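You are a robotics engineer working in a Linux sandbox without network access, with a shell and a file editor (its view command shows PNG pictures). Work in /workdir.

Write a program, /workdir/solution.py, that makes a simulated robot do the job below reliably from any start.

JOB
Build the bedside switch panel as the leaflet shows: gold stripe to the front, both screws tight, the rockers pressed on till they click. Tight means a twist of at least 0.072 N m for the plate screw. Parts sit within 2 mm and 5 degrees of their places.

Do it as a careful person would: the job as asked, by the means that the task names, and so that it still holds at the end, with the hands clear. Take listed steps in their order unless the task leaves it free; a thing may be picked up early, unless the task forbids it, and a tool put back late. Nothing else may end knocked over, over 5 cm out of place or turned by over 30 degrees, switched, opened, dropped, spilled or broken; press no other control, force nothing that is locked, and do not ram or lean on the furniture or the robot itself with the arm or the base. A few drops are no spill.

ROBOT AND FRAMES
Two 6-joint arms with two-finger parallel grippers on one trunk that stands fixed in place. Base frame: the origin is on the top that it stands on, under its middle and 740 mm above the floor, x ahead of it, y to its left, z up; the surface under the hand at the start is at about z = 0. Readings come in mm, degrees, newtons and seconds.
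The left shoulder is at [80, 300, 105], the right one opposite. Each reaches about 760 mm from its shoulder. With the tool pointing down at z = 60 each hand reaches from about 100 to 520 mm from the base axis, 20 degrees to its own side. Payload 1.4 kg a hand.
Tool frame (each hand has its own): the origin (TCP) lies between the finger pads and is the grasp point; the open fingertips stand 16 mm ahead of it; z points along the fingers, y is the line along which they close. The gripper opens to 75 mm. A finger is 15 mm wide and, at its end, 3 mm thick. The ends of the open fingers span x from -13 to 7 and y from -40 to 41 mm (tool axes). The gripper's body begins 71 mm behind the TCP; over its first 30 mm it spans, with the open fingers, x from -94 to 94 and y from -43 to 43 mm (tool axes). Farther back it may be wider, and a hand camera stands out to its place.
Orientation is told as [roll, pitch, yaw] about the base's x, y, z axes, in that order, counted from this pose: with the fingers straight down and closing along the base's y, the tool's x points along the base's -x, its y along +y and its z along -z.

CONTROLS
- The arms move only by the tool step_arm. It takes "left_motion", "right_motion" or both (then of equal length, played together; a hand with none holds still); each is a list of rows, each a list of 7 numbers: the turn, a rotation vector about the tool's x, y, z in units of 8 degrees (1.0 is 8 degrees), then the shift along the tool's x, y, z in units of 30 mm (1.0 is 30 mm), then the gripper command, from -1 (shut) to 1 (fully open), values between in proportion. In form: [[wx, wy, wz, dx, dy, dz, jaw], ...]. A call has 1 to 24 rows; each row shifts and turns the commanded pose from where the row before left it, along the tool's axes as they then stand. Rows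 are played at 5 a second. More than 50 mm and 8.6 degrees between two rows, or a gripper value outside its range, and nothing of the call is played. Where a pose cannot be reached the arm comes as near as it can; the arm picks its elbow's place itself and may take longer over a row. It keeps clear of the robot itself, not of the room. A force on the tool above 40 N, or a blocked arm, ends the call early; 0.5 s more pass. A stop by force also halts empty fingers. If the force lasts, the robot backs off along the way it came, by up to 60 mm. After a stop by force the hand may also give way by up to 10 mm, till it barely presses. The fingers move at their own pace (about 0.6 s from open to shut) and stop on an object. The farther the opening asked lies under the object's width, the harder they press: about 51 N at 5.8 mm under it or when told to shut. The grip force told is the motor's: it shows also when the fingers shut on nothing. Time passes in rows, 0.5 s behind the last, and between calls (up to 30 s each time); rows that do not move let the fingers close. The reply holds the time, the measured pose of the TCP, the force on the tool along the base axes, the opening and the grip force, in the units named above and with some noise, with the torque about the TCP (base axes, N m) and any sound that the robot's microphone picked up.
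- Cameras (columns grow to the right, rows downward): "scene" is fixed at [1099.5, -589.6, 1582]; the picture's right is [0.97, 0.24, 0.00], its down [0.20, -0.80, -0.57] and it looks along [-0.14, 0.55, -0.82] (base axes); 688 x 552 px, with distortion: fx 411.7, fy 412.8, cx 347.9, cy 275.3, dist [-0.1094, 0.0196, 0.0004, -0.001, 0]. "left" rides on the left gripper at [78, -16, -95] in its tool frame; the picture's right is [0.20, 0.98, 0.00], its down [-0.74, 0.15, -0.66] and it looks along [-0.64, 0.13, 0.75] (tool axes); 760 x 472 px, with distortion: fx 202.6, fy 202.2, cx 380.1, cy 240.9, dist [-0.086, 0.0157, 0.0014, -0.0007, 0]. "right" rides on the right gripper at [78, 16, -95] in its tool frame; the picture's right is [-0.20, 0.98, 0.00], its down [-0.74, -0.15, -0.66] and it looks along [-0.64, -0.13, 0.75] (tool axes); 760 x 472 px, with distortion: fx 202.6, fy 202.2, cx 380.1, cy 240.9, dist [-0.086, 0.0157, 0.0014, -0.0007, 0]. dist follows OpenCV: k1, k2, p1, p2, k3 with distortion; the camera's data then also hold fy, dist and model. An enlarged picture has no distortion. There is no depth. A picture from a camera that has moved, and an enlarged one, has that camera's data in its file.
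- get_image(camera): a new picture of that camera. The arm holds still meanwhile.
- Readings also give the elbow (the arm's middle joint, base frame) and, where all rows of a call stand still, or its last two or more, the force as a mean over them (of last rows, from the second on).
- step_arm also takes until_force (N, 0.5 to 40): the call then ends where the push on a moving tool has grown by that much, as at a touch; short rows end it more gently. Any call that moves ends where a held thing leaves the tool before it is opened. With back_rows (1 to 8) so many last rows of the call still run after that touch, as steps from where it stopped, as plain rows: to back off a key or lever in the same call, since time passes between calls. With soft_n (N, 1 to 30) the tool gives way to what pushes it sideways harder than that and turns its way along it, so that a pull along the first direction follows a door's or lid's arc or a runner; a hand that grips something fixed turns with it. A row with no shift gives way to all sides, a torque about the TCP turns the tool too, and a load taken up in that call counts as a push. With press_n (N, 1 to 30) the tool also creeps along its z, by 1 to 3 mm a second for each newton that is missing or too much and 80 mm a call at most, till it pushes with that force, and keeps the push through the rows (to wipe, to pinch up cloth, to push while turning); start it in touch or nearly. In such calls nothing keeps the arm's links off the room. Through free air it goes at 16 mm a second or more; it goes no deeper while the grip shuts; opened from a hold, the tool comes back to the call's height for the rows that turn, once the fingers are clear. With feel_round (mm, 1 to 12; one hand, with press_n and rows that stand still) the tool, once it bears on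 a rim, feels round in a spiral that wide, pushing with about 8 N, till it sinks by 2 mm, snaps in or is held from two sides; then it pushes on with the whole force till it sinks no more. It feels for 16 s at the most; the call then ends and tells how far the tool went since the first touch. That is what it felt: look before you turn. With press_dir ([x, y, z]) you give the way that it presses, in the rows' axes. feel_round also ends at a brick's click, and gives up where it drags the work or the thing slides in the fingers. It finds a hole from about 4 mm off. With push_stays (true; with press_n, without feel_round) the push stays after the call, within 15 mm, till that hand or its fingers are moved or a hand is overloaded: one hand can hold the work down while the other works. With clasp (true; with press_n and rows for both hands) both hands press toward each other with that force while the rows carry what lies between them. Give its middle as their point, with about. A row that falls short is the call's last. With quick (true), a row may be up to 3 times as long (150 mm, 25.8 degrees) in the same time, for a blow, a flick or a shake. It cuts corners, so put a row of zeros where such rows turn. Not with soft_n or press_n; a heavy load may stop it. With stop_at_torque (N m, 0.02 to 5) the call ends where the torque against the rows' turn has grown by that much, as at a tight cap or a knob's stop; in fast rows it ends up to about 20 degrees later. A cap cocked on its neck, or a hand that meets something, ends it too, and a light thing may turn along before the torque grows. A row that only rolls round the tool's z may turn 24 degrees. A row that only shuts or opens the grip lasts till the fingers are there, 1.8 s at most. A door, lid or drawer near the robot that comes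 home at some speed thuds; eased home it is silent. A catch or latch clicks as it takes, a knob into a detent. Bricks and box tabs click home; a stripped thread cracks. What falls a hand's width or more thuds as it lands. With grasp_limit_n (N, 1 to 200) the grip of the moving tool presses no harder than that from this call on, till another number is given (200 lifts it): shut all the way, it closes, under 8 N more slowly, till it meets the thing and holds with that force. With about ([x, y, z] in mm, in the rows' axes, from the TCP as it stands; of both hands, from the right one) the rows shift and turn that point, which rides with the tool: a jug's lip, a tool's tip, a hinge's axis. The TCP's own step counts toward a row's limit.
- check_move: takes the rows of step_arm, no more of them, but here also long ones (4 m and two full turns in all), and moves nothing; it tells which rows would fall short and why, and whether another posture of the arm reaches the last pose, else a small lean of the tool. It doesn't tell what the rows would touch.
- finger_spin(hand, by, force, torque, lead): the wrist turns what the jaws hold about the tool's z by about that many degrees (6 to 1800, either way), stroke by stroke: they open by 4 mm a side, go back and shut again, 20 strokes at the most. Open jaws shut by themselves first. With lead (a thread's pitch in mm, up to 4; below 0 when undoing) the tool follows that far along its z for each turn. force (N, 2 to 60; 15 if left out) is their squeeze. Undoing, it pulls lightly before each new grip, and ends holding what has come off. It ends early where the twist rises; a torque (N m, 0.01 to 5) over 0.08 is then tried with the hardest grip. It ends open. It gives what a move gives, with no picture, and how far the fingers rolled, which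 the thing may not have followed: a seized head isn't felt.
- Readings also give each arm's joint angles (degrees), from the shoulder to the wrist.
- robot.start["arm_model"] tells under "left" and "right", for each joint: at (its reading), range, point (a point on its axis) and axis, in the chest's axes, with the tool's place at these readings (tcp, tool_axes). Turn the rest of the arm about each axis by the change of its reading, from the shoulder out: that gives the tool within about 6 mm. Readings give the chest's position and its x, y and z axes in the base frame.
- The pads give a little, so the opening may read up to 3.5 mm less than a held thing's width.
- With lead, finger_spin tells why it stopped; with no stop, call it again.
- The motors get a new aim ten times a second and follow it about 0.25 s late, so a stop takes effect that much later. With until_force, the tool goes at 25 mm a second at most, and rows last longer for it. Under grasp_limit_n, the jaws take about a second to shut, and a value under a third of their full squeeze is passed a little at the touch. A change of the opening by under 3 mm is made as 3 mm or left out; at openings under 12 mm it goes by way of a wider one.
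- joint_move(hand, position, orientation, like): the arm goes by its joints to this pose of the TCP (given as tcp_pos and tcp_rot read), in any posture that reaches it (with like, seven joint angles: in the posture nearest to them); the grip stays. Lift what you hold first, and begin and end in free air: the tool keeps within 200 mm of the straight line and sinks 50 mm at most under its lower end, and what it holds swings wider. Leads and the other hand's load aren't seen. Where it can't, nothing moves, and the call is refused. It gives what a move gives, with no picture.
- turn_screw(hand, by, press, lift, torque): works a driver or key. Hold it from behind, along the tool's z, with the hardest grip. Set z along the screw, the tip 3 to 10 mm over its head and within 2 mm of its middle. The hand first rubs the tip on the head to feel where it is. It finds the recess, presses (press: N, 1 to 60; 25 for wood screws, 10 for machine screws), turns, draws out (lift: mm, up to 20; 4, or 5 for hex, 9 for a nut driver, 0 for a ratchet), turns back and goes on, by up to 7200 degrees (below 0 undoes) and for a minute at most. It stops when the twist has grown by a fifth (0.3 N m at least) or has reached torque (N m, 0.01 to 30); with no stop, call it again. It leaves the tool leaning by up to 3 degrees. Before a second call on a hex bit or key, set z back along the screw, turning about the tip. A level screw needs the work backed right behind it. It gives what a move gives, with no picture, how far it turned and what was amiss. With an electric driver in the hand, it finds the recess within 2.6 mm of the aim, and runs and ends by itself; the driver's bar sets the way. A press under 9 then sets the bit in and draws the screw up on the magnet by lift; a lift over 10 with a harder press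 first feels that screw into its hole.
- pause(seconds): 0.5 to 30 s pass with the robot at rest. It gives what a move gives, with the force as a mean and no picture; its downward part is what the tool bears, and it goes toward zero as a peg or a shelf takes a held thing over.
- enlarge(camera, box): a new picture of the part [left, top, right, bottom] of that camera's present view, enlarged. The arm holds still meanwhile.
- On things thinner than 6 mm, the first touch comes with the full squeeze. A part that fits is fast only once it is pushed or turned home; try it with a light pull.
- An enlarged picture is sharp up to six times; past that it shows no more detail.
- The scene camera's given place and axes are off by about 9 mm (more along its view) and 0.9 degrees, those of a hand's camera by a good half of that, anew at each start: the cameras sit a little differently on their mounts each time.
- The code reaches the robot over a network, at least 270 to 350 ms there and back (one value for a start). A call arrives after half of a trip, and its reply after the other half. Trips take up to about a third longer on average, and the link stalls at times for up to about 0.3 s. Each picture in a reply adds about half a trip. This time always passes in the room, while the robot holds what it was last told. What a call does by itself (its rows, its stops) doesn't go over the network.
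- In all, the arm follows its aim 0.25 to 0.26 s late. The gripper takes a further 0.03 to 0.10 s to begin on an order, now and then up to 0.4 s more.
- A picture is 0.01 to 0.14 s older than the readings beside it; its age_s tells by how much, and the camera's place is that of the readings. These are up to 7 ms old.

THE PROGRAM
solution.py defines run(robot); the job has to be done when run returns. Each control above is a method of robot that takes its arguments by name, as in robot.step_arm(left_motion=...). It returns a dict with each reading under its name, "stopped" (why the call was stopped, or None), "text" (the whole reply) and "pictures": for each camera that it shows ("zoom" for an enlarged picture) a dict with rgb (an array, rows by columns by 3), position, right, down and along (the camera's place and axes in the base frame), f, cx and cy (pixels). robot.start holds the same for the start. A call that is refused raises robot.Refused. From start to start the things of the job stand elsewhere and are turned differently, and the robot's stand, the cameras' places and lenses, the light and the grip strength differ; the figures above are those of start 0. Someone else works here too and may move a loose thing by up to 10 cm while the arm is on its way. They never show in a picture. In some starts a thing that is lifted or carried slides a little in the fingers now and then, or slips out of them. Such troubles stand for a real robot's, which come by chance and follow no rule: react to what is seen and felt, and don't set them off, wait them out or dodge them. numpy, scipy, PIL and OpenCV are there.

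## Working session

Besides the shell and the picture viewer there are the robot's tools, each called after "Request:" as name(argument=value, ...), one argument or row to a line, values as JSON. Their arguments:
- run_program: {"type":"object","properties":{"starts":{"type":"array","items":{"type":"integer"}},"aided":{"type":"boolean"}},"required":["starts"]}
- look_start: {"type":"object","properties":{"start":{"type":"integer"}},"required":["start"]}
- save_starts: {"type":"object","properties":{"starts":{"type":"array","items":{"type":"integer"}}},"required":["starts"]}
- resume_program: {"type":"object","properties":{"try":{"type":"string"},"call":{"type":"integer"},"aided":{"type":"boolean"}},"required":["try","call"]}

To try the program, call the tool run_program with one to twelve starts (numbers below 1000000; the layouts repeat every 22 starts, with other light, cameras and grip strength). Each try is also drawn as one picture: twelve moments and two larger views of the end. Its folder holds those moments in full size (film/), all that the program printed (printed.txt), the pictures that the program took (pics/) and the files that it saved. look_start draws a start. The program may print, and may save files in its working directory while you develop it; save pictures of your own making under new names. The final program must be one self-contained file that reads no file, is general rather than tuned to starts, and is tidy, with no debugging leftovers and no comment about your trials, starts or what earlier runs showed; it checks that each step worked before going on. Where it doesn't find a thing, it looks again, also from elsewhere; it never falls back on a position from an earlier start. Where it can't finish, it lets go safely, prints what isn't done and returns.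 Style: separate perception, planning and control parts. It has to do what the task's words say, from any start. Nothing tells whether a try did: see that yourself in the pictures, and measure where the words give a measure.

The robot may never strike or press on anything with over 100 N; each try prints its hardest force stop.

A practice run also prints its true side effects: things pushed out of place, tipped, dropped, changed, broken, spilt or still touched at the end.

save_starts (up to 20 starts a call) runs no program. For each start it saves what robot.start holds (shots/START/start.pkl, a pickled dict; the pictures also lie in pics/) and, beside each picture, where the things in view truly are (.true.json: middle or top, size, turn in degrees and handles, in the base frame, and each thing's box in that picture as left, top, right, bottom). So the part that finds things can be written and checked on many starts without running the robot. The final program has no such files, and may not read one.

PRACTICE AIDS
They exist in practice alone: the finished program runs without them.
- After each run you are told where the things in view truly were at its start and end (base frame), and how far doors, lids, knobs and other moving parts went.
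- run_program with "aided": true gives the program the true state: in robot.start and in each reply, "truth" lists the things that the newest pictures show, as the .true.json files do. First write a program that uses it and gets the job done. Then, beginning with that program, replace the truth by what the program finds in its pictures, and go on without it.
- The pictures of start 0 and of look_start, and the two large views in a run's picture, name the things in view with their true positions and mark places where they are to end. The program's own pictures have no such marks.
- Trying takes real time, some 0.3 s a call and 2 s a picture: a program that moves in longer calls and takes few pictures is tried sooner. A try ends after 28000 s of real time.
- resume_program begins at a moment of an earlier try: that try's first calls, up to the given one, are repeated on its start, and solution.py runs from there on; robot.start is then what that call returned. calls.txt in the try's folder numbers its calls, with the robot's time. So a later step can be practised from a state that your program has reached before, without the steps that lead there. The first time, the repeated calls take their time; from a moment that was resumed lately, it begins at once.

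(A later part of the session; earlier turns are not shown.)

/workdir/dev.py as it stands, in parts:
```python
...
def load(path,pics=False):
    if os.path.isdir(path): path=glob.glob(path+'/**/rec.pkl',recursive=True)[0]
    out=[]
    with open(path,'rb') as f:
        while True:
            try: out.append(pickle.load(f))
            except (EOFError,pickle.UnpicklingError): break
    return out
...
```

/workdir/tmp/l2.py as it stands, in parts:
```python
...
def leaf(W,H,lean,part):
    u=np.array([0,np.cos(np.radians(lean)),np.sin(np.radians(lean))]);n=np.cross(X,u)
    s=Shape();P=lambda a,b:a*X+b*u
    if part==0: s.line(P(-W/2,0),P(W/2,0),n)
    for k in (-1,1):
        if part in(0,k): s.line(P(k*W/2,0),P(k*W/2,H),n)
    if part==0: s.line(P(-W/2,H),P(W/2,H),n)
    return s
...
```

```bash
cd /workdir; cat > tmp/w3.py <<'E'
import pickle,numpy as np
O=pickle.load(open('data/cal30.pkl','rb'))
def sh(T):
    c=lambda x:(T@[x,195,0,1])[:2].round()
    return f"({T[0,3]:.0f},{T[1,3]:.0f},{np.degrees(np.arctan2(T[1,0],T[0,0])):.1f}) L{c(210)} R{c(-210)}"
for st,v in O.items(): print(st,sh(v[3]['left']),'|',sh(v[3]['right']))
L=pickle.load(open('data/leaf.pkl','rb'))
for k,v in (L.items() if isinstance(L,dict) else enumerate(L)):
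    try: print(k,sh(v))
    except Exception as e: print(k,str(v)[:200])
E
./py tmp/w3.py; cat src/plan2.py
```

```text
11 (296,36,91.7) L[ 95. 240.] R[ 107. -179.] | (298,36,91.8) L[ 97. 240.] R[ 110. -180.]
12 (299,2,91.5) L[ 99. 207.] R[ 110. -213.] | (303,-1,91.5) L[103. 204.] R[ 114. -216.]
15 (302,1,89.8) L[108. 212.] R[ 106. -208.] | (310,2,88.6) L[120. 216.] R[ 110. -203.]
16 (304,1,90.0) L[109. 211.] R[ 109. -209.] | (307,-0,89.9) L[112. 210.] R[ 112. -210.]
17 (302,-34,93.1) L[ 96. 165.] R[ 119. -255.] | (307,-35,92.7) L[102. 166.] R[ 122. -254.]
18 (303,1,90.1) L[107. 211.] R[ 108. -209.] | (305,-2,90.0) L[110. 208.] R[ 110. -212.]
19 (310,-45,92.0) L[108. 158.] R[ 123. -262.] | (317,-45,91.1) L[118. 162.] R[ 126. -258.]
21 (304,3,90.3) L[108. 212.] R[ 110. -208.] | (306,-1,90.1) L[110. 209.] R[ 111. -211.]
0 (299,24,93.4) L[ 91. 222.] R[ 117. -197.]
1 (309,-12,93.1) L[103. 187.] R[ 126. -233.]
2 (300,13,87.1) L[116. 233.] R[  94. -186.]
3 (305,-1,90.1) L[110. 208.] R[ 111. -212.]
4 (298,17,88.7) L[108. 231.] R[  98. -188.]
5 (307,-5,89.5) L[114. 207.] R[ 110. -213.]
6 (303,-6,91.5) L[102. 199.] R[ 113. -221.]
7 (305,-33,90.4) L[109. 175.] R[ 112. -245.]
8 (307,1,89.9) L[112. 211.] R[ 111. -209.]
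9 (303,-14,88.2) L[115. 202.] R[ 102. -218.]


def pointing(kinematics, p, lean, swing, roll):
    """Rotation of a tool near p that leans away from its arm, swings toward the middle and rolls."""
    away = p - kinematics.base
    heading = np.degrees(np.arctan2(away[1], away[0]))
    return rot("z", heading) @ rot("y", -lean) @ rot("x", -kinematics.sign * swing) @ rot("z", roll) @ DOWN


def viewpoints(calibration, frame, q, points, distances):
    """Tool poses from which the hand's camera sees the points, the best first; q is the present posture."""
    kinematics, lens, middle = calibration.kinematics, calibration.lens, points.mean(0)
    aim = rot("x", -33)
    found = []
    for distance, height, round_, roll in itertools.product(distances, (42, 56, 70, 84), range(0, 360, 30), range(0, 360, 30)):
        R = rot("z", round_) @ rot("y", 90 + height)
        camera = pose(middle - distance * R[:, 2], R @ rot("z", roll) @ aim)
        T = camera @ inv(lens)
        if T[2, 3] > 80 and T[2, 2] < -0.5 and kinematics.margin(T) > 6:
            frame.pose = camera
            seen = frame.open_view(points).mean()
            travel = np.abs((kinematics.inverse(T)[0] - q) * (1, 1, 1, 0.7, 0.7, 0.6)).max()
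            found.append((seen + height / 250 - distance / 800 - travel / 400, T))
    return [T for _, T in sorted(found, key=lambda item: -item[0])]


class Pushes:
    """Fingertip pushes square to the box's walls, and what each does to the box, in the box's frame."""

    SPIN, DRAG = 120.0, 9.0
    LENGTHS = (6, 10, 15, 21, 28, 37, 48, 60, 75, 92, 112, 135)

    def __init__(self):
        x, y = BOX_SIZE[:2] / 2
        along = (-116, -85, -58, -35, -16, 0, 16, 35, 58, 85, 116)
        spots = [(s, k * y, 0, -k) for k in (-1, 1) for s in along]
        spots += [(k * x, s, -k, 0) for k in (-1, 1) for s in (-36, -18, 0, 18, 36)]
        rows = np.array([(*spot, length) for spot in spots for length in self.LENGTHS], float)
        self.point, self.normal, self.length = rows[:, 0:2], rows[:, 2:4], rows[:, 4]
        self.lever = self.point[:, 0] * self.normal[:, 1] - self.point[:, 1] * self.normal[:, 0]
        self.result, self.halfway = self.motion(1.0), self.motion(0.5)

    def motion(self, fraction):
        """The box's x, y and yaw after this fraction of each push."""
        slide = fraction * self.length / (1 + (self.lever / self.SPIN) ** 2)
        turn = slide * self.lever / self.SPIN ** 2
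        chord = self.normal * (slide * np.sinc(turn / (2 * np.pi)))[:, None]
        return np.c_[carried(np.c_[0 * chord, np.degrees(turn / 2)], chord), np.degrees(turn)]


def carried(states, local):
    """Points (or x, y, yaw) given in the frames of box states, in the base frame; the two broadcast."""
    c, s = np.cos(np.radians(states[..., 2])), np.sin(np.radians(states[..., 2]))
    columns = [states[..., 0] + c * local[..., 0] - s * local[..., 1], states[..., 1] + s * local[..., 0] + c * local[..., 1]]
    return np.stack(columns + [states[..., 2] + local[..., 2]] if local.shape[-1] == 3 else columns, -1)


def state_of(T):
    return np.r_[T[:2, 3], yaw_of(T)]


def placed(state):
    return flat_pose(state[0], state[1], 0, state[2])


def friction(state, later):
    """Force and moment (N mm) about its middle that slide the box on toward a later state, for each newton of drag."""
    motion = np.r_[later[:2] - state[:2], Pushes.SPIN * np.radians(wrap(later[2] - state[2]))]
    fx, fy, moment = unit(motion)
    return np.array([fx, fy, 0, 0, 0, moment * Pushes.SPIN])


class Station:
    """A place for the box: along a fence of the yard, at about this yaw, with gaps (and their play) to two fences."""

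    def __init__(self, yard, yaw, wanted):
        self.yard, self.fences = yard, list(wanted)
        self.gap, self.play = np.array(list(wanted.values()), float).T
        normals = yard.fences()[self.fences, :2]
        self.state = np.array([0, 0, yaw + wrap(np.degrees(np.arctan2(normals[0, 1], normals[0, 0])) + 90 - yaw, 180)])
        self.state[:2] = np.linalg.solve(normals, self.gap - yard.gaps(self.state)[self.fences])

    def miss(self, states):
        """How far box states lie from here; under one is near enough."""
        off = np.abs(self.yard.gaps(states)[..., self.fences] - self.gap) / self.play
        return np.maximum(off.max(-1), np.abs(wrap(states[..., 2] - self.state[2])) / 5)


class Yard:
    """The free table between the leaflet and the trays, where the box is pushed about."""

    ORIGIN, CELL, CELLS = np.array([290.0, -260.0]), 15.0, (28, 35)
    TILTS = sorted(itertools.product((0, 12, 24, 36, 46), (0, 15, 30)), key=lambda tilt: np.hypot(*tilt))
    TIP_HEIGHT = 32.0

    def __init__(self, scene, arms):
        self.scene, self.arms, self.pushes = scene, arms, Pushes()
        leaflet = Scene()
        leaflet.leaflet, leaflet.give = scene.leaflet, 0
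        around = leaflet.surroundings()
        self.tilts = np.full((2, *self.CELLS, 2), np.nan)
        for (k, arm), cell in itertools.product(enumerate(arms), np.ndindex(self.CELLS)):
            p = np.r_[self.ORIGIN + np.array(cell) * self.CELL, self.TIP_HEIGHT + 15]
            if p[1] * arm.kinematics.sign > -90:
                for (lean, swing), roll in itertools.product(self.TILTS, (0, 80 * arm.kinematics.sign)):
                    T = pose(p, pointing(arm.kinematics, p, lean, swing, roll))
                    if arm.reaches(T, around, 0, rise=25, spare=3):
                        self.tilts[(k, *cell)] = T[:2, 2]
                        break

    def fences(self):
        """Lines (inward normal and offset) along the left tray, the right tray, the leaflet and the table's far edge."""
        left, right = self.scene.trays["left"], self.scene.trays["right"]
        sides = [(-left[:3, 0], apply(left, (-TRAY_HALF[0], 0, 0))), (right[:3, 0], apply(right, (TRAY_HALF[0], 0, 0))),
                 (-self.scene.leaflet[:3, 1], self.scene.leaflet[:3, 3]), (-X, 690 * X)]
        return np.array([np.r_[n[:2], n @ p] for n, p in sides])

    def gaps(self, states):
        """Room between the box and each fence."""
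        fences, yaw = self.fences(), np.radians(states[..., 2:])
        along = np.abs(np.cos(yaw) * fences[:, 0] + np.sin(yaw) * fences[:, 1])
        across = np.abs(np.cos(yaw) * fences[:, 1] - np.sin(yaw) * fences[:, 0])
        return states[..., :2] @ fences[:, :2].T - fences[:, 2] - along * BOX_SIZE[0] / 2 - across * BOX_SIZE[1] / 2

    def route(self, state, goal):
        """Box states from one to the other, about 12 mm apart, that keep off the fences."""
        way = np.r_[goal[:2] - state[:2], wrap(goal[2] - state[2])]
        t = np.linspace(0, 1, int(np.linalg.norm(way * (1, 1, 2.2)) / 12) + 3)[:, None]
        states, normals = state + t * way, self.fences()[:, :2]
        wanted = np.minimum(16, np.minimum(self.gaps(state) + 60 * t, self.gaps(goal) + 60 * (1 - t)))
        for _ in range(30):
            states[1:-1] = (states[:-2] + 6 * states[1:-1] + states[2:]) / 8
            states[:, :2] += 0.7 * np.maximum(wanted - self.gaps(states), 0) @ normals
        return states

    def hold_for(self, route, opening):
        """The arm and the grip on a wall that take the box farthest along a route, and over how many of its states."""
        around, before, best = self.scene.surroundings(), self.scene.obstacles(), (-np.inf,)
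        for arm, grip in itertools.product(self.arms, BOX.grips):
            if arm.reaches(placed(route[0]) @ grip.pose, before, opening, rise=30, spare=1):
                count = 1
                while count < len(route) and arm.reaches(placed(route[count]) @ grip.pose, around, opening, 30, spare=2):
                    count += 1
                merit = count + 3 * (count == len(route)) - grip.lean / 40 - abs(grip.centre[0]) / 100
                if count > 1 and merit > best[0]:
                    best = merit, arm, grip, count
        return best[1:]

    def workable(self, states):
        """For each state and push: whether an arm can make it, and where the box ends."""
        pushes, states = self.pushes, states[:, None]
        result = carried(states, pushes.result)
        able = np.ones((2, *result.shape[:2]), bool)
        for state, back in ((states, 8), (result, 0)):
            cell = np.round((carried(state, pushes.point - back * pushes.normal) - self.ORIGIN) / self.CELL).astype(int)
            i, j = np.moveaxis(np.clip(cell, 0, np.array(self.CELLS) - 1), -1, 0)
            able &= dot(self.tilts[:, i, j], carried(state, pushes.normal) - state[..., :2]) > -0.03
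        least = np.minimum(self.gaps(states) - 0.5, 2 + 0.06 * pushes.length[:, None])
        free = (self.gaps(result) > least).all(-1) & (self.gaps(carried(states, pushes.halfway)) > least).all(-1)
        return able.any(0) & free, result

    def plan(self, state, miss, barred=()):
        """The first push of the shortest series after which miss(states) is under one."""
        states, firsts, costs, seen = state[None], np.array([-1]), np.zeros(1), np.zeros(0, int)
        for depth in range(14):
            found = []
            for part in np.array_split(np.arange(len(states)), len(states) // 200 + 1):
                able, result = self.workable(states[part])
                if not depth:
                    able[:, list(barred)] = False
                i, push = np.nonzero(able)
                cost = costs[part][i] + (self.pushes.length[push] / 150) ** 2
                found.append((result[i, push], np.where(depth, firsts[part][i], push), cost))
            states, firsts, costs = map(np.concatenate, zip(*found))
            if not len(states):
                break
            misses = miss(states)
            if misses.min() < 0.7:
                best = np.argmin(np.where(misses < 0.7, costs + misses, np.inf))
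                return firsts[best]
            cells = np.round(np.c_[states[:, :2] / 8, states[:, 2] % 360 / 4]).astype(int) @ (1, 200, 40000)
            order = np.argsort(costs, kind="stable")
            keep = order[np.unique(cells[order], return_index=True)[1]]
            keep = keep[~np.isin(cells[keep], seen)]
            keep = keep[np.argsort(misses[keep])[:1200]]
            states, firsts, costs, seen = states[keep], firsts[keep], costs[keep], np.r_[seen, cells[keep]]
        return None

    def strokes(self, push):
        """Ways for an arm to make a push, the best first: the arm, its tool's poses and the wall's normals on the way."""
        pushes, found = self.pushes, []
        states = carried(state_of(self.scene.box), np.array([pushes.motion(t)[push] for t in np.linspace(0, 1, 7)]))
        points = carried(states, pushes.point[push])
        normals = np.c_[carried(states, pushes.normal[push]) - states[:, :2], np.zeros(7)]
        for arm, (lean, swing), roll in itertools.product(self.arms, self.TILTS, range(-100, 101, 20)):
            R = pointing(arm.kinematics, np.r_[points[3], 0], lean, swing, roll)
            finger = SHUT_FINGERS @ R.T
            rise = self.TIP_HEIGHT - finger[:, 2].min()
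            finger = finger[finger[:, 2] + rise < COVER_TOP]
            ahead = finger @ normals.T
            overhang = (ahead.max(0) - ahead[finger[:, 2] < finger[:, 2].min() + 8].max(0)).max()
            way = [pose(np.r_[p - finger[a > a.max() - 0.7].mean(0)[:2], rise], R) for p, a in zip(points, ahead.T)]
            if overhang < 0.8 and min(arm.kinematics.margin(T) for T in way[::6]) > 4:
                toward = min((normals @ R[:, 2]).min(), 0.25)
                found.append((np.hypot(lean, swing) - 100 * toward + abs(roll) / 10, arm, way, normals))
        return [item[1:] for item in sorted(found, key=lambda item: item[0])]

    def stroke_for(self, push, last):
        """The best way to make a push, after which the box will be at `last`, for which the arm has room."""
        before, around, assembly = self.scene.obstacles(), self.scene.surroundings(), self.scene.assembly()
        for arm, way, normals in self.strokes(push):
            start, later = shifted(way[0], -8 * normals[0]), around.joined(assembly, shifted(last, 5 * normals[-1]))
            if arm.reaches(start, before, 0, rise=30, spare=1) and arm.reaches(way[-1], later, 0, rise=30):
                return arm, way, normals
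        return None


SHUT_FINGERS = np.array([p for (x0, y0, z0), (x1, y1, z1) in zip(FINGER, FINGER[1:]) for k in (-1, 1)
                         for a, b in (((6, k * (y0 - 1.5), z0), (6, k * (y1 - 1.5), z1)), ((x0, k, z0), (x1, k, z1)))
                         for p in spread(a, b, 1.0)])
```

```bash
cd /workdir; cat src/vision.py src/calib.py
```

```text
# ======================================================================================
# Perception: pictures, edge models and fitting
# ======================================================================================


class Picture:
    """A picture with its lens. `told` is the camera's pose as read, `pose` as best known."""

    def __init__(self, data):
        self.rgb = np.ascontiguousarray(data["rgb"])
        self.size = np.array(self.rgb.shape[1::-1])
        self.focal = np.array([data["f"], data.get("fy", data["f"])], float)
        self.centre = np.array([data["cx"], data["cy"]], float)
        self.dist = np.array(data.get("dist", np.zeros(5)), float)
        u, _, vt = np.linalg.svd(np.array([data["right"], data["down"], data["along"]], float).T)
        self.told = pose(data["position"], u @ vt)
        self.pose = self.told
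        self.hidden_by = []
        self.smooth = cv2.GaussianBlur(self.rgb.astype(np.float32), (0, 0), 0.7)
        self._maps = {}

    def project(self, points):
        """Pixels of base-frame points; far outside the picture for points behind the lens."""
        c = (np.asarray(points, float) - self.pose[:3, 3]) @ self.pose[:3, :3]
        depth = np.maximum(c[..., 2], 1e-3)
        x, y = c[..., 0] / depth, c[..., 1] / depth
        if self.dist.any():
            k1, k2, p1, p2, _ = self.dist
            r2 = np.minimum(x * x + y * y, 12.0)
            gain = 1 + r2 * (k1 + k2 * r2)
            x, y = x * gain + 2 * p1 * x * y + p2 * (r2 + 2 * x * x), y * gain + p1 * (r2 + 2 * y * y) + 2 * p2 * x * y
        return np.clip(np.stack([x, y], -1) * self.focal + self.centre, -2e4, 2e4)

    def rays(self, uv):
        """Base-frame directions through these pixels."""
        K = np.array([[self.focal[0], 0, self.centre[0]], [0, self.focal[1], self.centre[1]], [0, 0, 1]])
        stop = (cv2.TERM_CRITERIA_COUNT, 30, 0)
        xy = cv2.undistortPointsIter(np.asarray(uv, float).reshape(-1, 1, 2), K, self.dist, None, None, stop)[:, 0]
        return unit(np.c_[xy, np.ones(len(xy))] @ self.pose[:3, :3].T)

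    def on_level(self, uv, z):
        d = self.rays(uv)
        return self.pose[:3, 3] + d * ((z - self.pose[2, 3]) / np.minimum(d[:, 2:], -1e-3))

    def inside(self, uv, rim=3):
        return ((uv >= rim) & (uv <= self.size - 1 - rim)).all(-1)

    def read(self, uv):
        """Colours at an array of pixels."""
        flat = np.asarray(uv, np.float32).reshape(-1, 2)
        rows = np.resize(flat, (-(-len(flat) // 1024), 1024, 2))
        values = cv2.remap(self.smooth, rows, None, cv2.INTER_LINEAR, borderMode=cv2.BORDER_REPLICATE)
        return values.reshape(-1, 3)[:len(flat)].reshape(np.shape(uv)[:-1] + (3,))

    def open_view(self, points):
        """Which points lie in the part of a hand camera's whole view that the hand leaves free."""
        uv = self.project(points)
        return self.inside(uv, 8) & (uv[..., 1] < 215 + np.maximum(np.abs(uv[..., 0] - self.centre[0]) - 150, 0))

    def clear(self, points, others=()):
        """Which points lie in the picture with nothing known in front of them."""
        ok = self.inside(self.project(points))
        for shape, T in list(self.hidden_by) + list(others):
            back = inv(T)
            ok[ok] = ~shape.hides(apply(back, points[ok]), apply(back, self.pose[:3, 3]))
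        return ok

    def edge_maps(self, spread):
        """Edge strength (0 to 1) for each of 12 directions, widened by `spread` pixels."""
        if spread not in self._maps:
            shrink = max(1, spread // 2)
            img = cv2.resize(self.smooth, None, fx=1 / shrink, fy=1 / shrink, interpolation=cv2.INTER_AREA)
            gx, gy = (cv2.Sobel(img, cv2.CV_32F, i, 1 - i, scale=0.125) for i in (1, 0))
            xx, xy, yy = (cv2.blur(dot(a, b), (3, 3)) for a, b in ((gx, gx), (gx, gy), (gy, gy)))
            level = cv2.blur(img.mean(2), (5, 5)) + 25.0
            reach = max(1, round(spread / shrink))
            maps = []
            for a in np.arange(12) * np.pi / 12:
                c, s = np.cos(a), np.sin(a)
                across = np.sqrt(np.maximum(c * c * xx + 2 * c * s * xy + s * s * yy, 0))
                along = np.sqrt(np.maximum(s * s * xx - 2 * c * s * xy + c * c * yy, 0))
                g = (np.maximum(across - 1.8 * along, 0) / level).astype(np.float32)
                g = cv2.dilate(g / (g + 0.06), np.ones((2 * reach - 1,) * 2, np.uint8))
                maps.append(np.pad(cv2.GaussianBlur(g, (0, 0), 0.6 * reach), 1))
            self._maps[spread] = shrink, np.array(maps)
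        return self._maps[spread]


class Shape:
    """A thing's edges and the convex solids that hide what lies behind them."""

    def __init__(self):
        self.edges = np.zeros((0, 14))
        self.solids = []
        self.corners = np.zeros((0, 3))

    def line(self, a, b, n1, n2=None, fillet=0.0, weight=1.0):
        """An edge between faces with these normals; a painted line has only one."""
        row = np.r_[a, b, n1, n1 if n2 is None else n2, fillet, weight]
        self.edges = np.vstack([self.edges, row])
        return self

    def solid(self, points):
        points = np.asarray(points, float)
        planes = np.unique(ConvexHull(points).equations.round(5), axis=0)
        self.solids.append(planes)
        self.corners = np.vstack([self.corners, points])
        return self

    def cuboid(self, xs, ys, zs):
        return self.solid([[x, y, z] for x in xs for y in ys for z in zs])

    def rim(self, xs, ys, z, face=Z, out=1, fillet=0.0, weight=1.0, gap=0.5):
        """A level rectangle of edges: out is 1 round a block, -1 round an opening, 0 for paint."""
        for side, y in zip((-1, 1), ys):
            self.line((xs[0] + gap, y, z), (xs[1] - gap, y, z), face, side * out * Y if out else None, fillet, weight)
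        for side, x in zip((-1, 1), xs):
            self.line((x, ys[0] + gap, z), (x, ys[1] - gap, z), face, side * out * X if out else None, fillet, weight)
        return self

    def block(self, xs, ys, zs, fillet=0.0, corner=None, weight=1.0, foot=0.3, filled=True):
        corner = fillet if corner is None else corner
        self.rim(xs, ys, zs[1], Z, 1, fillet, weight, corner + 0.5)
        if foot:
            self.rim(xs, ys, zs[0], -Z, 1, 0.0, weight * foot, corner + 0.5)
        if zs[1] - zs[0] > 2 * fillet + 3:
            for i, x in zip((-1, 1), xs):
                for j, y in zip((-1, 1), ys):
                    self.line((x, y, zs[0] + 0.5), (x, y, zs[1] - fillet - 0.5), i * X, j * Y, corner, weight)
        return self.cuboid(xs, ys, zs) if filled else self

    def circle(self, centre, radius, face=Z, out=0, fillet=0.0, weight=1.0, count=16):
        for a in np.arange(count) * 2 * np.pi / count:
            radial, along = np.array([np.cos(a), np.sin(a), 0]), np.array([-np.sin(a), np.cos(a), 0])
            middle, half = centre + radius * radial, along * radius * np.pi / count * 0.7
            self.line(middle - half, middle + half, face, out * radial if out else None, fillet, weight)
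        return self

    def rod(self, x, y, zs, radius, weight=1.0):
        """An upright cylinder, seen by its two outlines."""
        for a, b in (zs, zs[::-1]):
            self.line((x, y, a), (x, y, b), np.zeros(3), None, radius, weight)
        ring = [(x + radius * np.cos(a), y + radius * np.sin(a)) for a in np.arange(8) * np.pi / 4]
        return self.solid([(*p, z) for p in ring for z in zs])

    def add(self, other, T=np.eye(4), weight=1.0):
        """Join another shape, standing at pose T in this one's frame."""
        e, R = other.edges, T[:3, :3]
        if weight:
            moved = np.c_[apply(T, e[:, 0:3]), apply(T, e[:, 3:6]), e[:, 6:9] @ R.T, e[:, 9:12] @ R.T,
                          e[:, 12], e[:, 13] * weight]
            self.edges = np.vstack([self.edges, moved])
        for planes in other.solids:
            normals = planes[:, :3] @ R.T
            self.solids.append(np.c_[normals, planes[:, 3] - normals @ T[:3, 3]])
        self.corners = np.vstack([self.corners, apply(T, other.corners)])
        return self

    def lopsided(self):
        """The shape with only those edges that a half turn does not bring onto others."""
        middles = (self.edges[:, 0:3] + self.edges[:, 3:6]) / 2
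        apart = np.linalg.norm(middles[:, None] - middles * (-1, -1, 1), axis=2).min(1)
        shape = Shape().add(self)
        shape.edges = self.edges[apart > 0.1]
        return shape

    def hides(self, points, eye, slack=0.12):
        """Whether the way from each point to the eye leads through a solid."""
        hidden = np.zeros(len(points), bool)
        for planes in self.solids:
            start = points @ planes[:, :3].T + planes[:, 3] + slack
            rate = (eye - points) @ planes[:, :3].T
            t = -start / np.where(np.abs(rate) < 1e-9, 1e-9, rate)
            enter = np.where(rate < 0, t, 0).max(1, initial=0)
            leave = np.where(rate >= 0, t, 1).min(1, initial=1)
            hidden |= enter < leave
        return hidden

    def outline(self, index, fraction, eye):
        """Points, directions and weights of edge samples as they show from the eye."""
        e = self.edges[index]
        n1, n2, fillet = e[:, 6:9], e[:, 9:12], e[:, 12:13]
        along = unit(e[:, 3:6] - e[:, 0:3])
        points = e[:, 0:3] + fraction[:, None] * (e[:, 3:6] - e[:, 0:3])
        view = unit(eye - points)
        f1, f2 = dot(n1, view), dot(n2, view)
        is_rod, is_paint = ~n1.any(1), dot(n1, n2) > 0.99
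        crease = (np.minimum(f1, f2) > 0) & ~is_paint
        sideways = unit(np.cross(along, view))
        sideways *= np.where(is_rod | (dot(sideways, n1 + n2) > 0), 1, -1)[:, None]
        bulge = np.where(crease[:, None], unit(n1 + n2), sideways)
        points = points + fillet * (bulge - (n1 + n2))
        weight = e[:, 13] * (is_rod | (np.maximum(f1, f2) > 0.08)) * np.where(crease & (fillet[:, 0] > 0.4), 0.25, 1)
        return points, along, weight, points + fillet * (n1 + n2 + is_rod[:, None] * 0.1 * bulge) * 0.6

    def samples(self, T, pic, step, others=()):
        """Edge samples about `step` pixels apart that the picture shows of this shape at pose T."""
        a, b = self.edges[:, 0:3], self.edges[:, 3:6]
        distance = np.linalg.norm(apply(T, (a + b) / 2) - pic.pose[:3, 3], axis=1)
        length = np.linalg.norm(b - a, axis=1) * pic.focal[0] / np.maximum(distance, 60)
        count = np.clip(np.round(length / step), 1, 200).astype(int)
        index = np.repeat(np.arange(len(a)), count)
        fraction = (np.arange(len(index)) - np.repeat(np.cumsum(count) - count, count) + 0.5) / count[index]
        eye = apply(inv(T), pic.pose[:3, 3])
        _, _, weight, outer = self.outline(index, fraction, eye)
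        ok = weight > 0
        ok[ok] = pic.clear(apply(T, outer[ok]), others)
        ok[ok] = ~self.hides(outer[ok], eye)
        return index[ok], fraction[ok], np.minimum(length / step, 1)[index[ok]]


class Trace:
    """The visible edge samples of a shape in one picture."""

    def __init__(self, shape, T, pic, step=6.0, others=()):
        self.pic = pic
        self.index, self.fraction, share = shape.samples(T, pic, step, others)
        local, along, weight, _ = shape.outline(self.index, self.fraction, apply(inv(T), pic.pose[:3, 3]))
        self.points, self.weight = apply(T, local), weight * share
        self.uv = pic.project(self.points)
        self.slope = np.stack([pic.project(self.points + 0.1 * a) - self.uv for a in np.eye(3)], -1) * 10
        tangent = unit(np.einsum("nij,nj->ni", self.slope, along @ T[:3, :3].T))
        self.normal = np.c_[-tangent[:, 1], tangent[:, 0]]

    def motion(self, centre):
        """Pixel motion (n x 2 x 6) for shifts in mm and turns in degrees about the centre."""
        turn = np.cross((self.points - centre)[:, None, :], self.slope) * np.pi / 180
        return np.concatenate([self.slope, turn], 2)

    def peaks(self, reach, keep=4):
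        """Offsets along the normals, and strengths from 0 to 1, of the picture's edges near each sample."""
        steps = np.arange(-reach - 2, reach + 3)
        line = self.uv[:, None] + steps[:, None] * self.normal[:, None]
        tangent = np.c_[self.normal[:, 1], -self.normal[:, 0]][:, None]
        colours = sum(self.pic.read(line + t * tangent) for t in (-2, -1, 0, 1, 2)) / 5
        slope = np.linalg.norm(colours[:, 2:] - colours[:, :-2], axis=2) / 2
        level = ndimage.uniform_filter1d(colours.mean(2), 5, axis=1)[:, 2:-2] + 25.0
        before, here, after = slope[:, :-2], slope[:, 1:-1], slope[:, 2:]
        strength = np.maximum(here - 0.8, 0) / level * ((here > before) & (here >= after))
        strength *= self.pic.inside(line[:, 2:-2], 1)
        offset = steps[2:-2] + 0.5 * (before - after) / np.minimum(before - 2 * here + after, -1e-6)
        best = np.argsort(-strength, axis=1)[:, :keep]
        strength = np.take_along_axis(strength, best, 1)
        return np.take_along_axis(offset, best, 1), strength / (strength + 0.05)


PINNED = [0.02] * 3 + [0.01] * 3


class Fit:
    """A fitted pose, its covariance (shift, then turn, base axes) and the share of edges that were found."""

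    def __init__(self, T, covariance, support, amount):
        self.pose, self.covariance, self.support, self.amount = T, covariance, support, amount


def nudged(T, v):
    """T shifted, and turned about its own origin, along the base axes."""
    return pose(T[:3, 3] + v[:3], from_rotvec(v[3:]) @ T[:3, :3])


def difference(T, T0):
    return np.r_[T[:3, 3] - T0[:3, 3], rotvec(T[:3, :3] @ T0[:3, :3].T)]


def refine(shape, T, pics, sigma, others=(), prior=None, reach=0.0):
    """Pull a shape's pose onto the edges, from up to `reach` mm off. sigma says how far it may lie from the prior."""
    prior = T if prior is None else prior
    sigma = np.asarray(sigma, float)
    stiffness = np.diag(sigma ** -2.0) if sigma.ndim == 1 else np.linalg.inv(sigma)
    normal, support, amount = stiffness, 0.0, 0.0
    scale = max(pic.focal[0] / max(np.linalg.norm(T[:3, 3] - pic.pose[:3, 3]), 120) for pic in pics)
    finest = max(1.0, 0.17 * scale)
    for width in np.geomspace(max(4 * finest, 0.6 * reach * scale), finest, 3):
        traces = [t for t in (Trace(shape, T, p, 6.0, others) for p in pics) if len(t.uv)]
        if not traces:
            break
        offsets, strengths = map(np.vstack, zip(*(t.peaks(int(2.5 * width) + 1) for t in traces)))
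        J = np.vstack([np.einsum("ni,nij->nj", t.normal, t.motion(T[:3, 3])) for t in traces])
        weight = np.concatenate([t.weight for t in traces])
        away, v = difference(T, prior), np.zeros(6)
        for w in np.linspace(width, 0.65 * width, 6):
            misfit = offsets - (J @ v)[:, None]
            belief = strengths * np.exp(-0.5 * (misfit / w) ** 2)
            belief /= belief.sum(1, keepdims=True) + 0.3
            trust = weight * belief.sum(1) / (6.0 * w * w)
            target = (belief * offsets).sum(1) / (belief.sum(1) + 1e-9)
            normal = J.T @ (J * trust[:, None]) + stiffness
            v = np.linalg.solve(normal, J.T @ (trust * target) - stiffness @ away)
        T = nudged(T, v)
        hit = (strengths * np.exp(-0.5 * ((offsets - (J @ v)[:, None]) / (1.2 * finest)) ** 2)).max(1)
        support, amount = weight @ hit / weight.sum(), weight.sum()
    return Fit(T, np.linalg.inv(normal), support, amount)


def support_at(shape, T, pics, others=()):
    """The share of a shape's edges that the pictures show with it at just this pose."""
    return refine(shape, T, pics, PINNED, others).support


def lattice(**ranges):
    """All combinations of offsets; each of x, y, z, roll, pitch, yaw is given as (reach, step)."""
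    axes = []
    for name in ("x", "y", "z", "roll", "pitch", "yaw"):
        reach, step = ranges.get(name, (0, 1))
        n = int(np.ceil(reach / step - 1e-6))
        axes.append(np.arange(-n, n + 1) * step)
    return np.stack(np.meshgrid(*axes, indexing="ij"), -1).reshape(-1, 6)


def score_offsets(shape, T, pics, offsets, blur, others=(), most=260):
    """How well the shape's edges meet the pictures' edges, for each small offset from T; blur in mm."""
    total, amount = np.zeros(len(offsets)), 1e-6
    for pic in pics:
        trace = Trace(shape, T, pic, 8.0, others)
        if len(trace.uv) < 4:
            continue
        pick = np.linspace(0, len(trace.uv) - 1, min(most, len(trace.uv))).astype(int)
        scale = np.median(np.linalg.norm(trace.slope, axis=(1, 2))) / np.sqrt(2)
        shrink, maps = pic.edge_maps(int(np.clip(round(blur * scale), 1, 10)))
        motion = (trace.motion(T[:3, 3])[pick] / shrink).astype(np.float32)
        uv = ((trace.uv[pick] + 0.5) / shrink + 1).astype(np.float32)
        turn = np.round(np.arctan2(trace.normal[pick, 1], trace.normal[pick, 0]) * 12 / np.pi).astype(int) % 12
        weight = trace.weight[pick] * len(trace.uv) / len(pick)
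        for i in range(0, len(offsets), 4000):
            chunk = offsets[i:i + 4000].astype(np.float32)
            u = np.clip(uv[:, 0] + chunk @ motion[:, 0].T, 0, maps.shape[2] - 1).astype(int)
            v = np.clip(uv[:, 1] + chunk @ motion[:, 1].T, 0, maps.shape[1] - 1).astype(int)
            total[i:i + 4000] += maps[turn, v, u] @ weight
        amount += weight.sum()
    return total / amount


def best_apart(offsets, scores, count, apart):
    """Indices of the best-scoring offsets that lie at least `apart` (six numbers) from one another."""
    scores, chosen = scores.copy(), []
    while len(chosen) < count and np.isfinite(scores.max()):
        chosen.append(int(scores.argmax()))
        scores[(np.abs(offsets - offsets[chosen[-1]]) <= apart).all(1)] = -np.inf
    return chosen


def locate(shape, T, pics, offsets, blur, sigma, others=(), tries=3):
    """Search the offsets round T, refine the best few and return the best fit."""
    scores = score_offsets(shape, T, pics, offsets, blur, others)
    apart = np.r_[[1.6 * blur] * 3, [4.0] * 3]
    fits = [refine(shape, nudged(T, offsets[i]), pics, sigma, others, T, blur)
            for i in best_apart(offsets, scores, tries, apart)]
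    return max(fits, key=lambda fit: fit.support)


class Calibration:
    """What one arm's readings leave out: joint offsets, give and play, the seat of the base and of the camera."""

    # Rows: offsets (deg), give (deg per N m), play with the motor's push, play with gravity, base, camera.
    MEAN = np.array([[0, 0, 0, 0, 0, 0], [0, 0.05, 0.04, 0.35, 0.3, 0.02], [-0.18, -0.06, -0.01, -0.03, -0.07, -0.07],
                     [0, 0, 0, 0.15, 0.12, 0.08], [0, 0, -1, 0, -0.8, 0], [0, 0, 0, 0, 0, 0]], float)
    SPREAD = np.array([[0.5, 0.6, 0.6, 3.0, 1.5, 2.0], [0.01, 0.02, 0.03, 0.12, 0.15, 0.1], [0.03] * 6,
                       [0.01, 0.01, 0.01, 0.15, 0.06, 0.05], [12, 5, 4, 0.2, 0.35, 0.05], [4, 4, 4, 0.6, 0.6, 0.6]])
    JITTER = np.array([0.07, 0.03, 0.03, 0.07, 0.05, 0.05])

    def __init__(self, kinematics, mount):
        self.kinematics, self.mount = kinematics, mount
        self.values = self.MEAN.copy()
        self.covariance = np.diag(self.SPREAD.ravel() ** 2)

    def terms(self, q, lag):
        load = self.kinematics.gravity(q)
        return np.array([np.ones(6), load, np.tanh(lag / 0.2), np.tanh(load / 0.05)])

    def error(self, q, lag):
        """True joint angles less the read ones; lag is how far the command leads each joint."""
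        return (self.terms(q, lag) * self.values[:4]).sum(0)

    @property
    def seat(self):
        foot = pose(self.kinematics.base)
        return foot @ from_twist(self.values[4]) @ inv(foot)

    @property
    def lens(self):
        """The camera's pose in the tool's frame."""
        return self.mount @ from_twist(self.values[5])

    def tool(self, q, lag=np.zeros(6)):
        return self.seat @ self.kinematics.forward(q + self.error(q, lag))

    def joints(self, T):
        """The joint readings that put the tool truly at T."""
        q = self.kinematics.inverse(inv(self.seat) @ T)[0]
        return q - self.error(q - self.values[0], np.zeros(6))

    def slopes(self, q, lag, point):
        """How a point that rides with the camera moves and turns with each of the 36 values."""
        terms, seat = self.terms(q, lag), self.seat
        pivots, axes, tool = self.kinematics.frames(q + (terms * self.values[:4]).sum(0))
        camera = seat @ tool @ self.lens
        joints = turning(apply(seat, pivots), axes @ seat[:3, :3].T, point)
        return np.hstack([joints * t for t in terms] + [moving(pose(self.kinematics.base), point), moving(camera, point)])

    def doubt(self, q, lag, point):
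        """Covariance of the pose of a thing at this point, as the camera would see it."""
        J = self.slopes(q, lag, point)
        return J @ self.covariance @ J.T + (J[:, :6] * self.JITTER ** 2) @ J[:, :6].T


def turning(pivots, axes, point):
    """Shift and turn (6 x n) at a point for one degree about each axis."""
    return np.hstack([np.cross(axes, point - pivots) * np.pi / 180, axes]).T


def moving(T, point):
    """Shift and turn (6 x 6) at a point for a millimetre along, and a degree about, each axis of T."""
    return np.hstack([np.vstack([T[:3, :3], np.zeros((3, 3))]), turning(T[:3, 3], T[:3, :3].T, point)])


class Survey:
    """Adjusts an arm's calibration, and the places of the things it has seen, to all of its sightings."""

    FLOOR = np.diag([0.2, 0.2, 0.2, 0.06, 0.06, 0.04]) ** 2
    LEVEL = np.array([300.0, 300.0, 0.15, 0.05, 0.05, 100.0])

    def __init__(self, calibration):
        self.calibration = calibration
        self.places, self.firsts, self.sightings, self.grips = {}, {}, [], []

    def add(self, key, level, shot, fit):
        """A thing that lies flat at this level, and has not moved since it got this key, was fitted in a shot."""
        if key not in self.places:
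            self.places[key] = self.firsts[key] = flat_pose(*fit.pose[:2, 3], level, yaw_of(fit.pose))
        self.sightings.append((key, shot.q, shot.lag, inv(shot.camera) @ fit.pose, fit.covariance))

    def forget(self, key):
        self.sightings = [sighting for sighting in self.sightings if sighting[0] != key]
        del self.places[key]

    def add_fingers(self, lens, fit):
        """The fingers were fitted in the tool's frame, with the camera taken to sit at `lens`."""
        self.grips.append((inv(lens) @ fit.pose, fit.covariance + np.diag([0.3, 0.15, 0.3, 0.15, 0.3, 0.2]) ** 2))

    def adjust(self, rounds=3):
        c, keys = self.calibration, list(self.places)
        size = 36 + 6 * len(keys)
        for _ in range(rounds):
            weights = np.r_[c.SPREAD.ravel(), np.tile(self.LEVEL, len(keys))] ** -2.0
            away = np.concatenate([(c.values - c.MEAN).ravel()] + [difference(self.places[k], self.firsts[k]) for k in keys])
            normal, pull = np.diag(weights), -weights * away
            for columns, J, misfit, covariance in self.equations(keys):
                W = np.linalg.inv(covariance)
                W /= max(1.0, np.sqrt(misfit @ W @ misfit / 16.0))
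                normal[np.ix_(columns, columns)] += J.T @ W @ J
                pull[columns] -= J.T @ W @ misfit
            covariance = np.linalg.solve(normal, np.eye(size))
            step = covariance @ pull
            c.values, c.covariance = c.values + step[:36].reshape(6, 6), covariance[:36, :36]
            for i, key in enumerate(keys):
                self.places[key] = nudged(self.places[key], step[36 + 6 * i:42 + 6 * i])

    def equations(self, keys):
        c = self.calibration
        home = np.array([0.0, 25.0, 76.0, 79.0, 90.0, 0.0])
        at = c.tool(home)[:3, 3]
        yield np.arange(30), c.slopes(home, np.zeros(6), at)[:3, :30], at - c.kinematics.forward(home)[:3, 3], 9.0 * np.eye(3)
        for seen, covariance in self.grips:
            yield np.arange(30, 36), moving(c.lens, np.zeros(3)), twist(c.lens @ seen), covariance
        for key, q, lag, seen, covariance in self.sightings:
            T = c.tool(q, lag) @ c.lens @ seen
            J = c.slopes(q, lag, T[:3, 3])
            columns = np.r_[:36, 36 + 6 * keys.index(key) + np.arange(6)]
            noise = 2 * covariance + self.FLOOR + (J[:, :6] * c.JITTER ** 2) @ J[:, :6].T
            yield columns, np.hstack([J, -np.eye(6)]), difference(T, self.places[key]), noise


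def spot(calibration, shot, shape, guess, shift, turn, others=()):
    """Fit a thing that lies flat within about `shift` mm and `turn` degrees of the guess."""
    doubt = calibration.doubt(shot.q, shot.lag, guess[:3, 3]) + np.diag([shift, shift, 0.5, 0.1, 0.1, turn]) ** 2
    reach = np.sqrt(np.diag(doubt)) * 1.4
    pic = shot.pictures[0]
    step = max(1.0, reach[0] / 9, 2.0 * np.linalg.norm(guess[:3, 3] - pic.pose[:3, 3]) / pic.focal[0])
    swing = min(2.5, np.degrees(step / min(np.abs(shape.corners[:, :2]).max(), 100)))
    offsets = lattice(x=(reach[0], step), y=(reach[1], step), z=(reach[2] - step / 2, 1.3 * step), yaw=(reach[5] - swing / 2, swing))
    return locate(shape, guess, shot.pictures, offsets, step, doubt, others)


def spot_held(shot, shape, tool, held, shift):
    """Fit a thing between the fingers, where it may have slid by about `shift` mm or swung round the pads."""
    shape, frame = Shape().add(shape, held), np.kron(np.eye(2), tool[:3, :3])

    def fitted(swing, rock):
        offsets = lattice(x=(shift, 1), y=(shift, 1), z=(shift, 1), pitch=(swing - 1, 2.5)) @ frame.T
        doubt = np.array([shift, 0.7 * shift, shift, rock, swing, rock])
        return locate(shape, tool, shot.pictures, offsets, 1.0, frame @ np.diag(doubt ** 2) @ frame.T)

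    fit = fitted(max(1.5 * shift, 3.0), 1.5)
    if np.ptp(shape.corners, axis=0).max() < 100:
        firm = fitted(0.04, 0.04)
        if abs(twist(inv(tool) @ fit.pose)[4]) < 2.5 and firm.support > fit.support - 0.1 or firm.support > fit.support:
            fit = firm
    fit.pose = fit.pose @ held
    return fit


def spot_seated(calibration, shot, shape, rest, seat):
    """Fit a thing that was let go at its seat; `rest` is what stands round it, in the seat's frame.
    Returns the fit, with its pose in that frame, and the seat's pose."""
    seat = spot(calibration, shot, rest, seat, 1.5, 1.0, [(shape, seat)]).pose
    doubt, others = [0.6, 0.6, 5.0, 0.7, 0.7, 0.5], [(rest, seat)]
    home = refine(shape, seat, shot.pictures, [0.6, 0.6, 0.5, 0.3, 0.3, 0.5], others, reach=1)
    high = locate(shape, shifted(seat, 7 * Z), shot.pictures, lattice(x=(1, 1), y=(1, 1), z=(6, 1)), 1.0, doubt, others)
    fit = high if high.support > home.support + 0.06 else home
    fit.pose = inv(seat) @ fit.pose
    return fit, seat


def spot_held_screw(shot, tool, held):
    """Fit a screw whose head is between the fingers; it is taken to have swung only where that is plain."""
    firm = locate(SCREW.shape, tool @ held, shot.pictures, lattice(x=(2, 0.5), y=(2, 0.5)), 0.5, [2, 2, 0.03, 0.05, 0.05, 0.05])
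    head = pose(apply(held, (SHANK + 2) * Z))
    swung = [refine(SCREW.shape, tool @ head @ pose(R=rot("y", angle)) @ inv(head) @ held, shot.pictures, [0.5, 0.5, 0.1, 0.5, 0.5, 0.05])
             for angle in range(-24, 25, 3) if angle]
    return max([firm] + swung, key=lambda fit: fit.support + 0.1 * (fit is firm))
```

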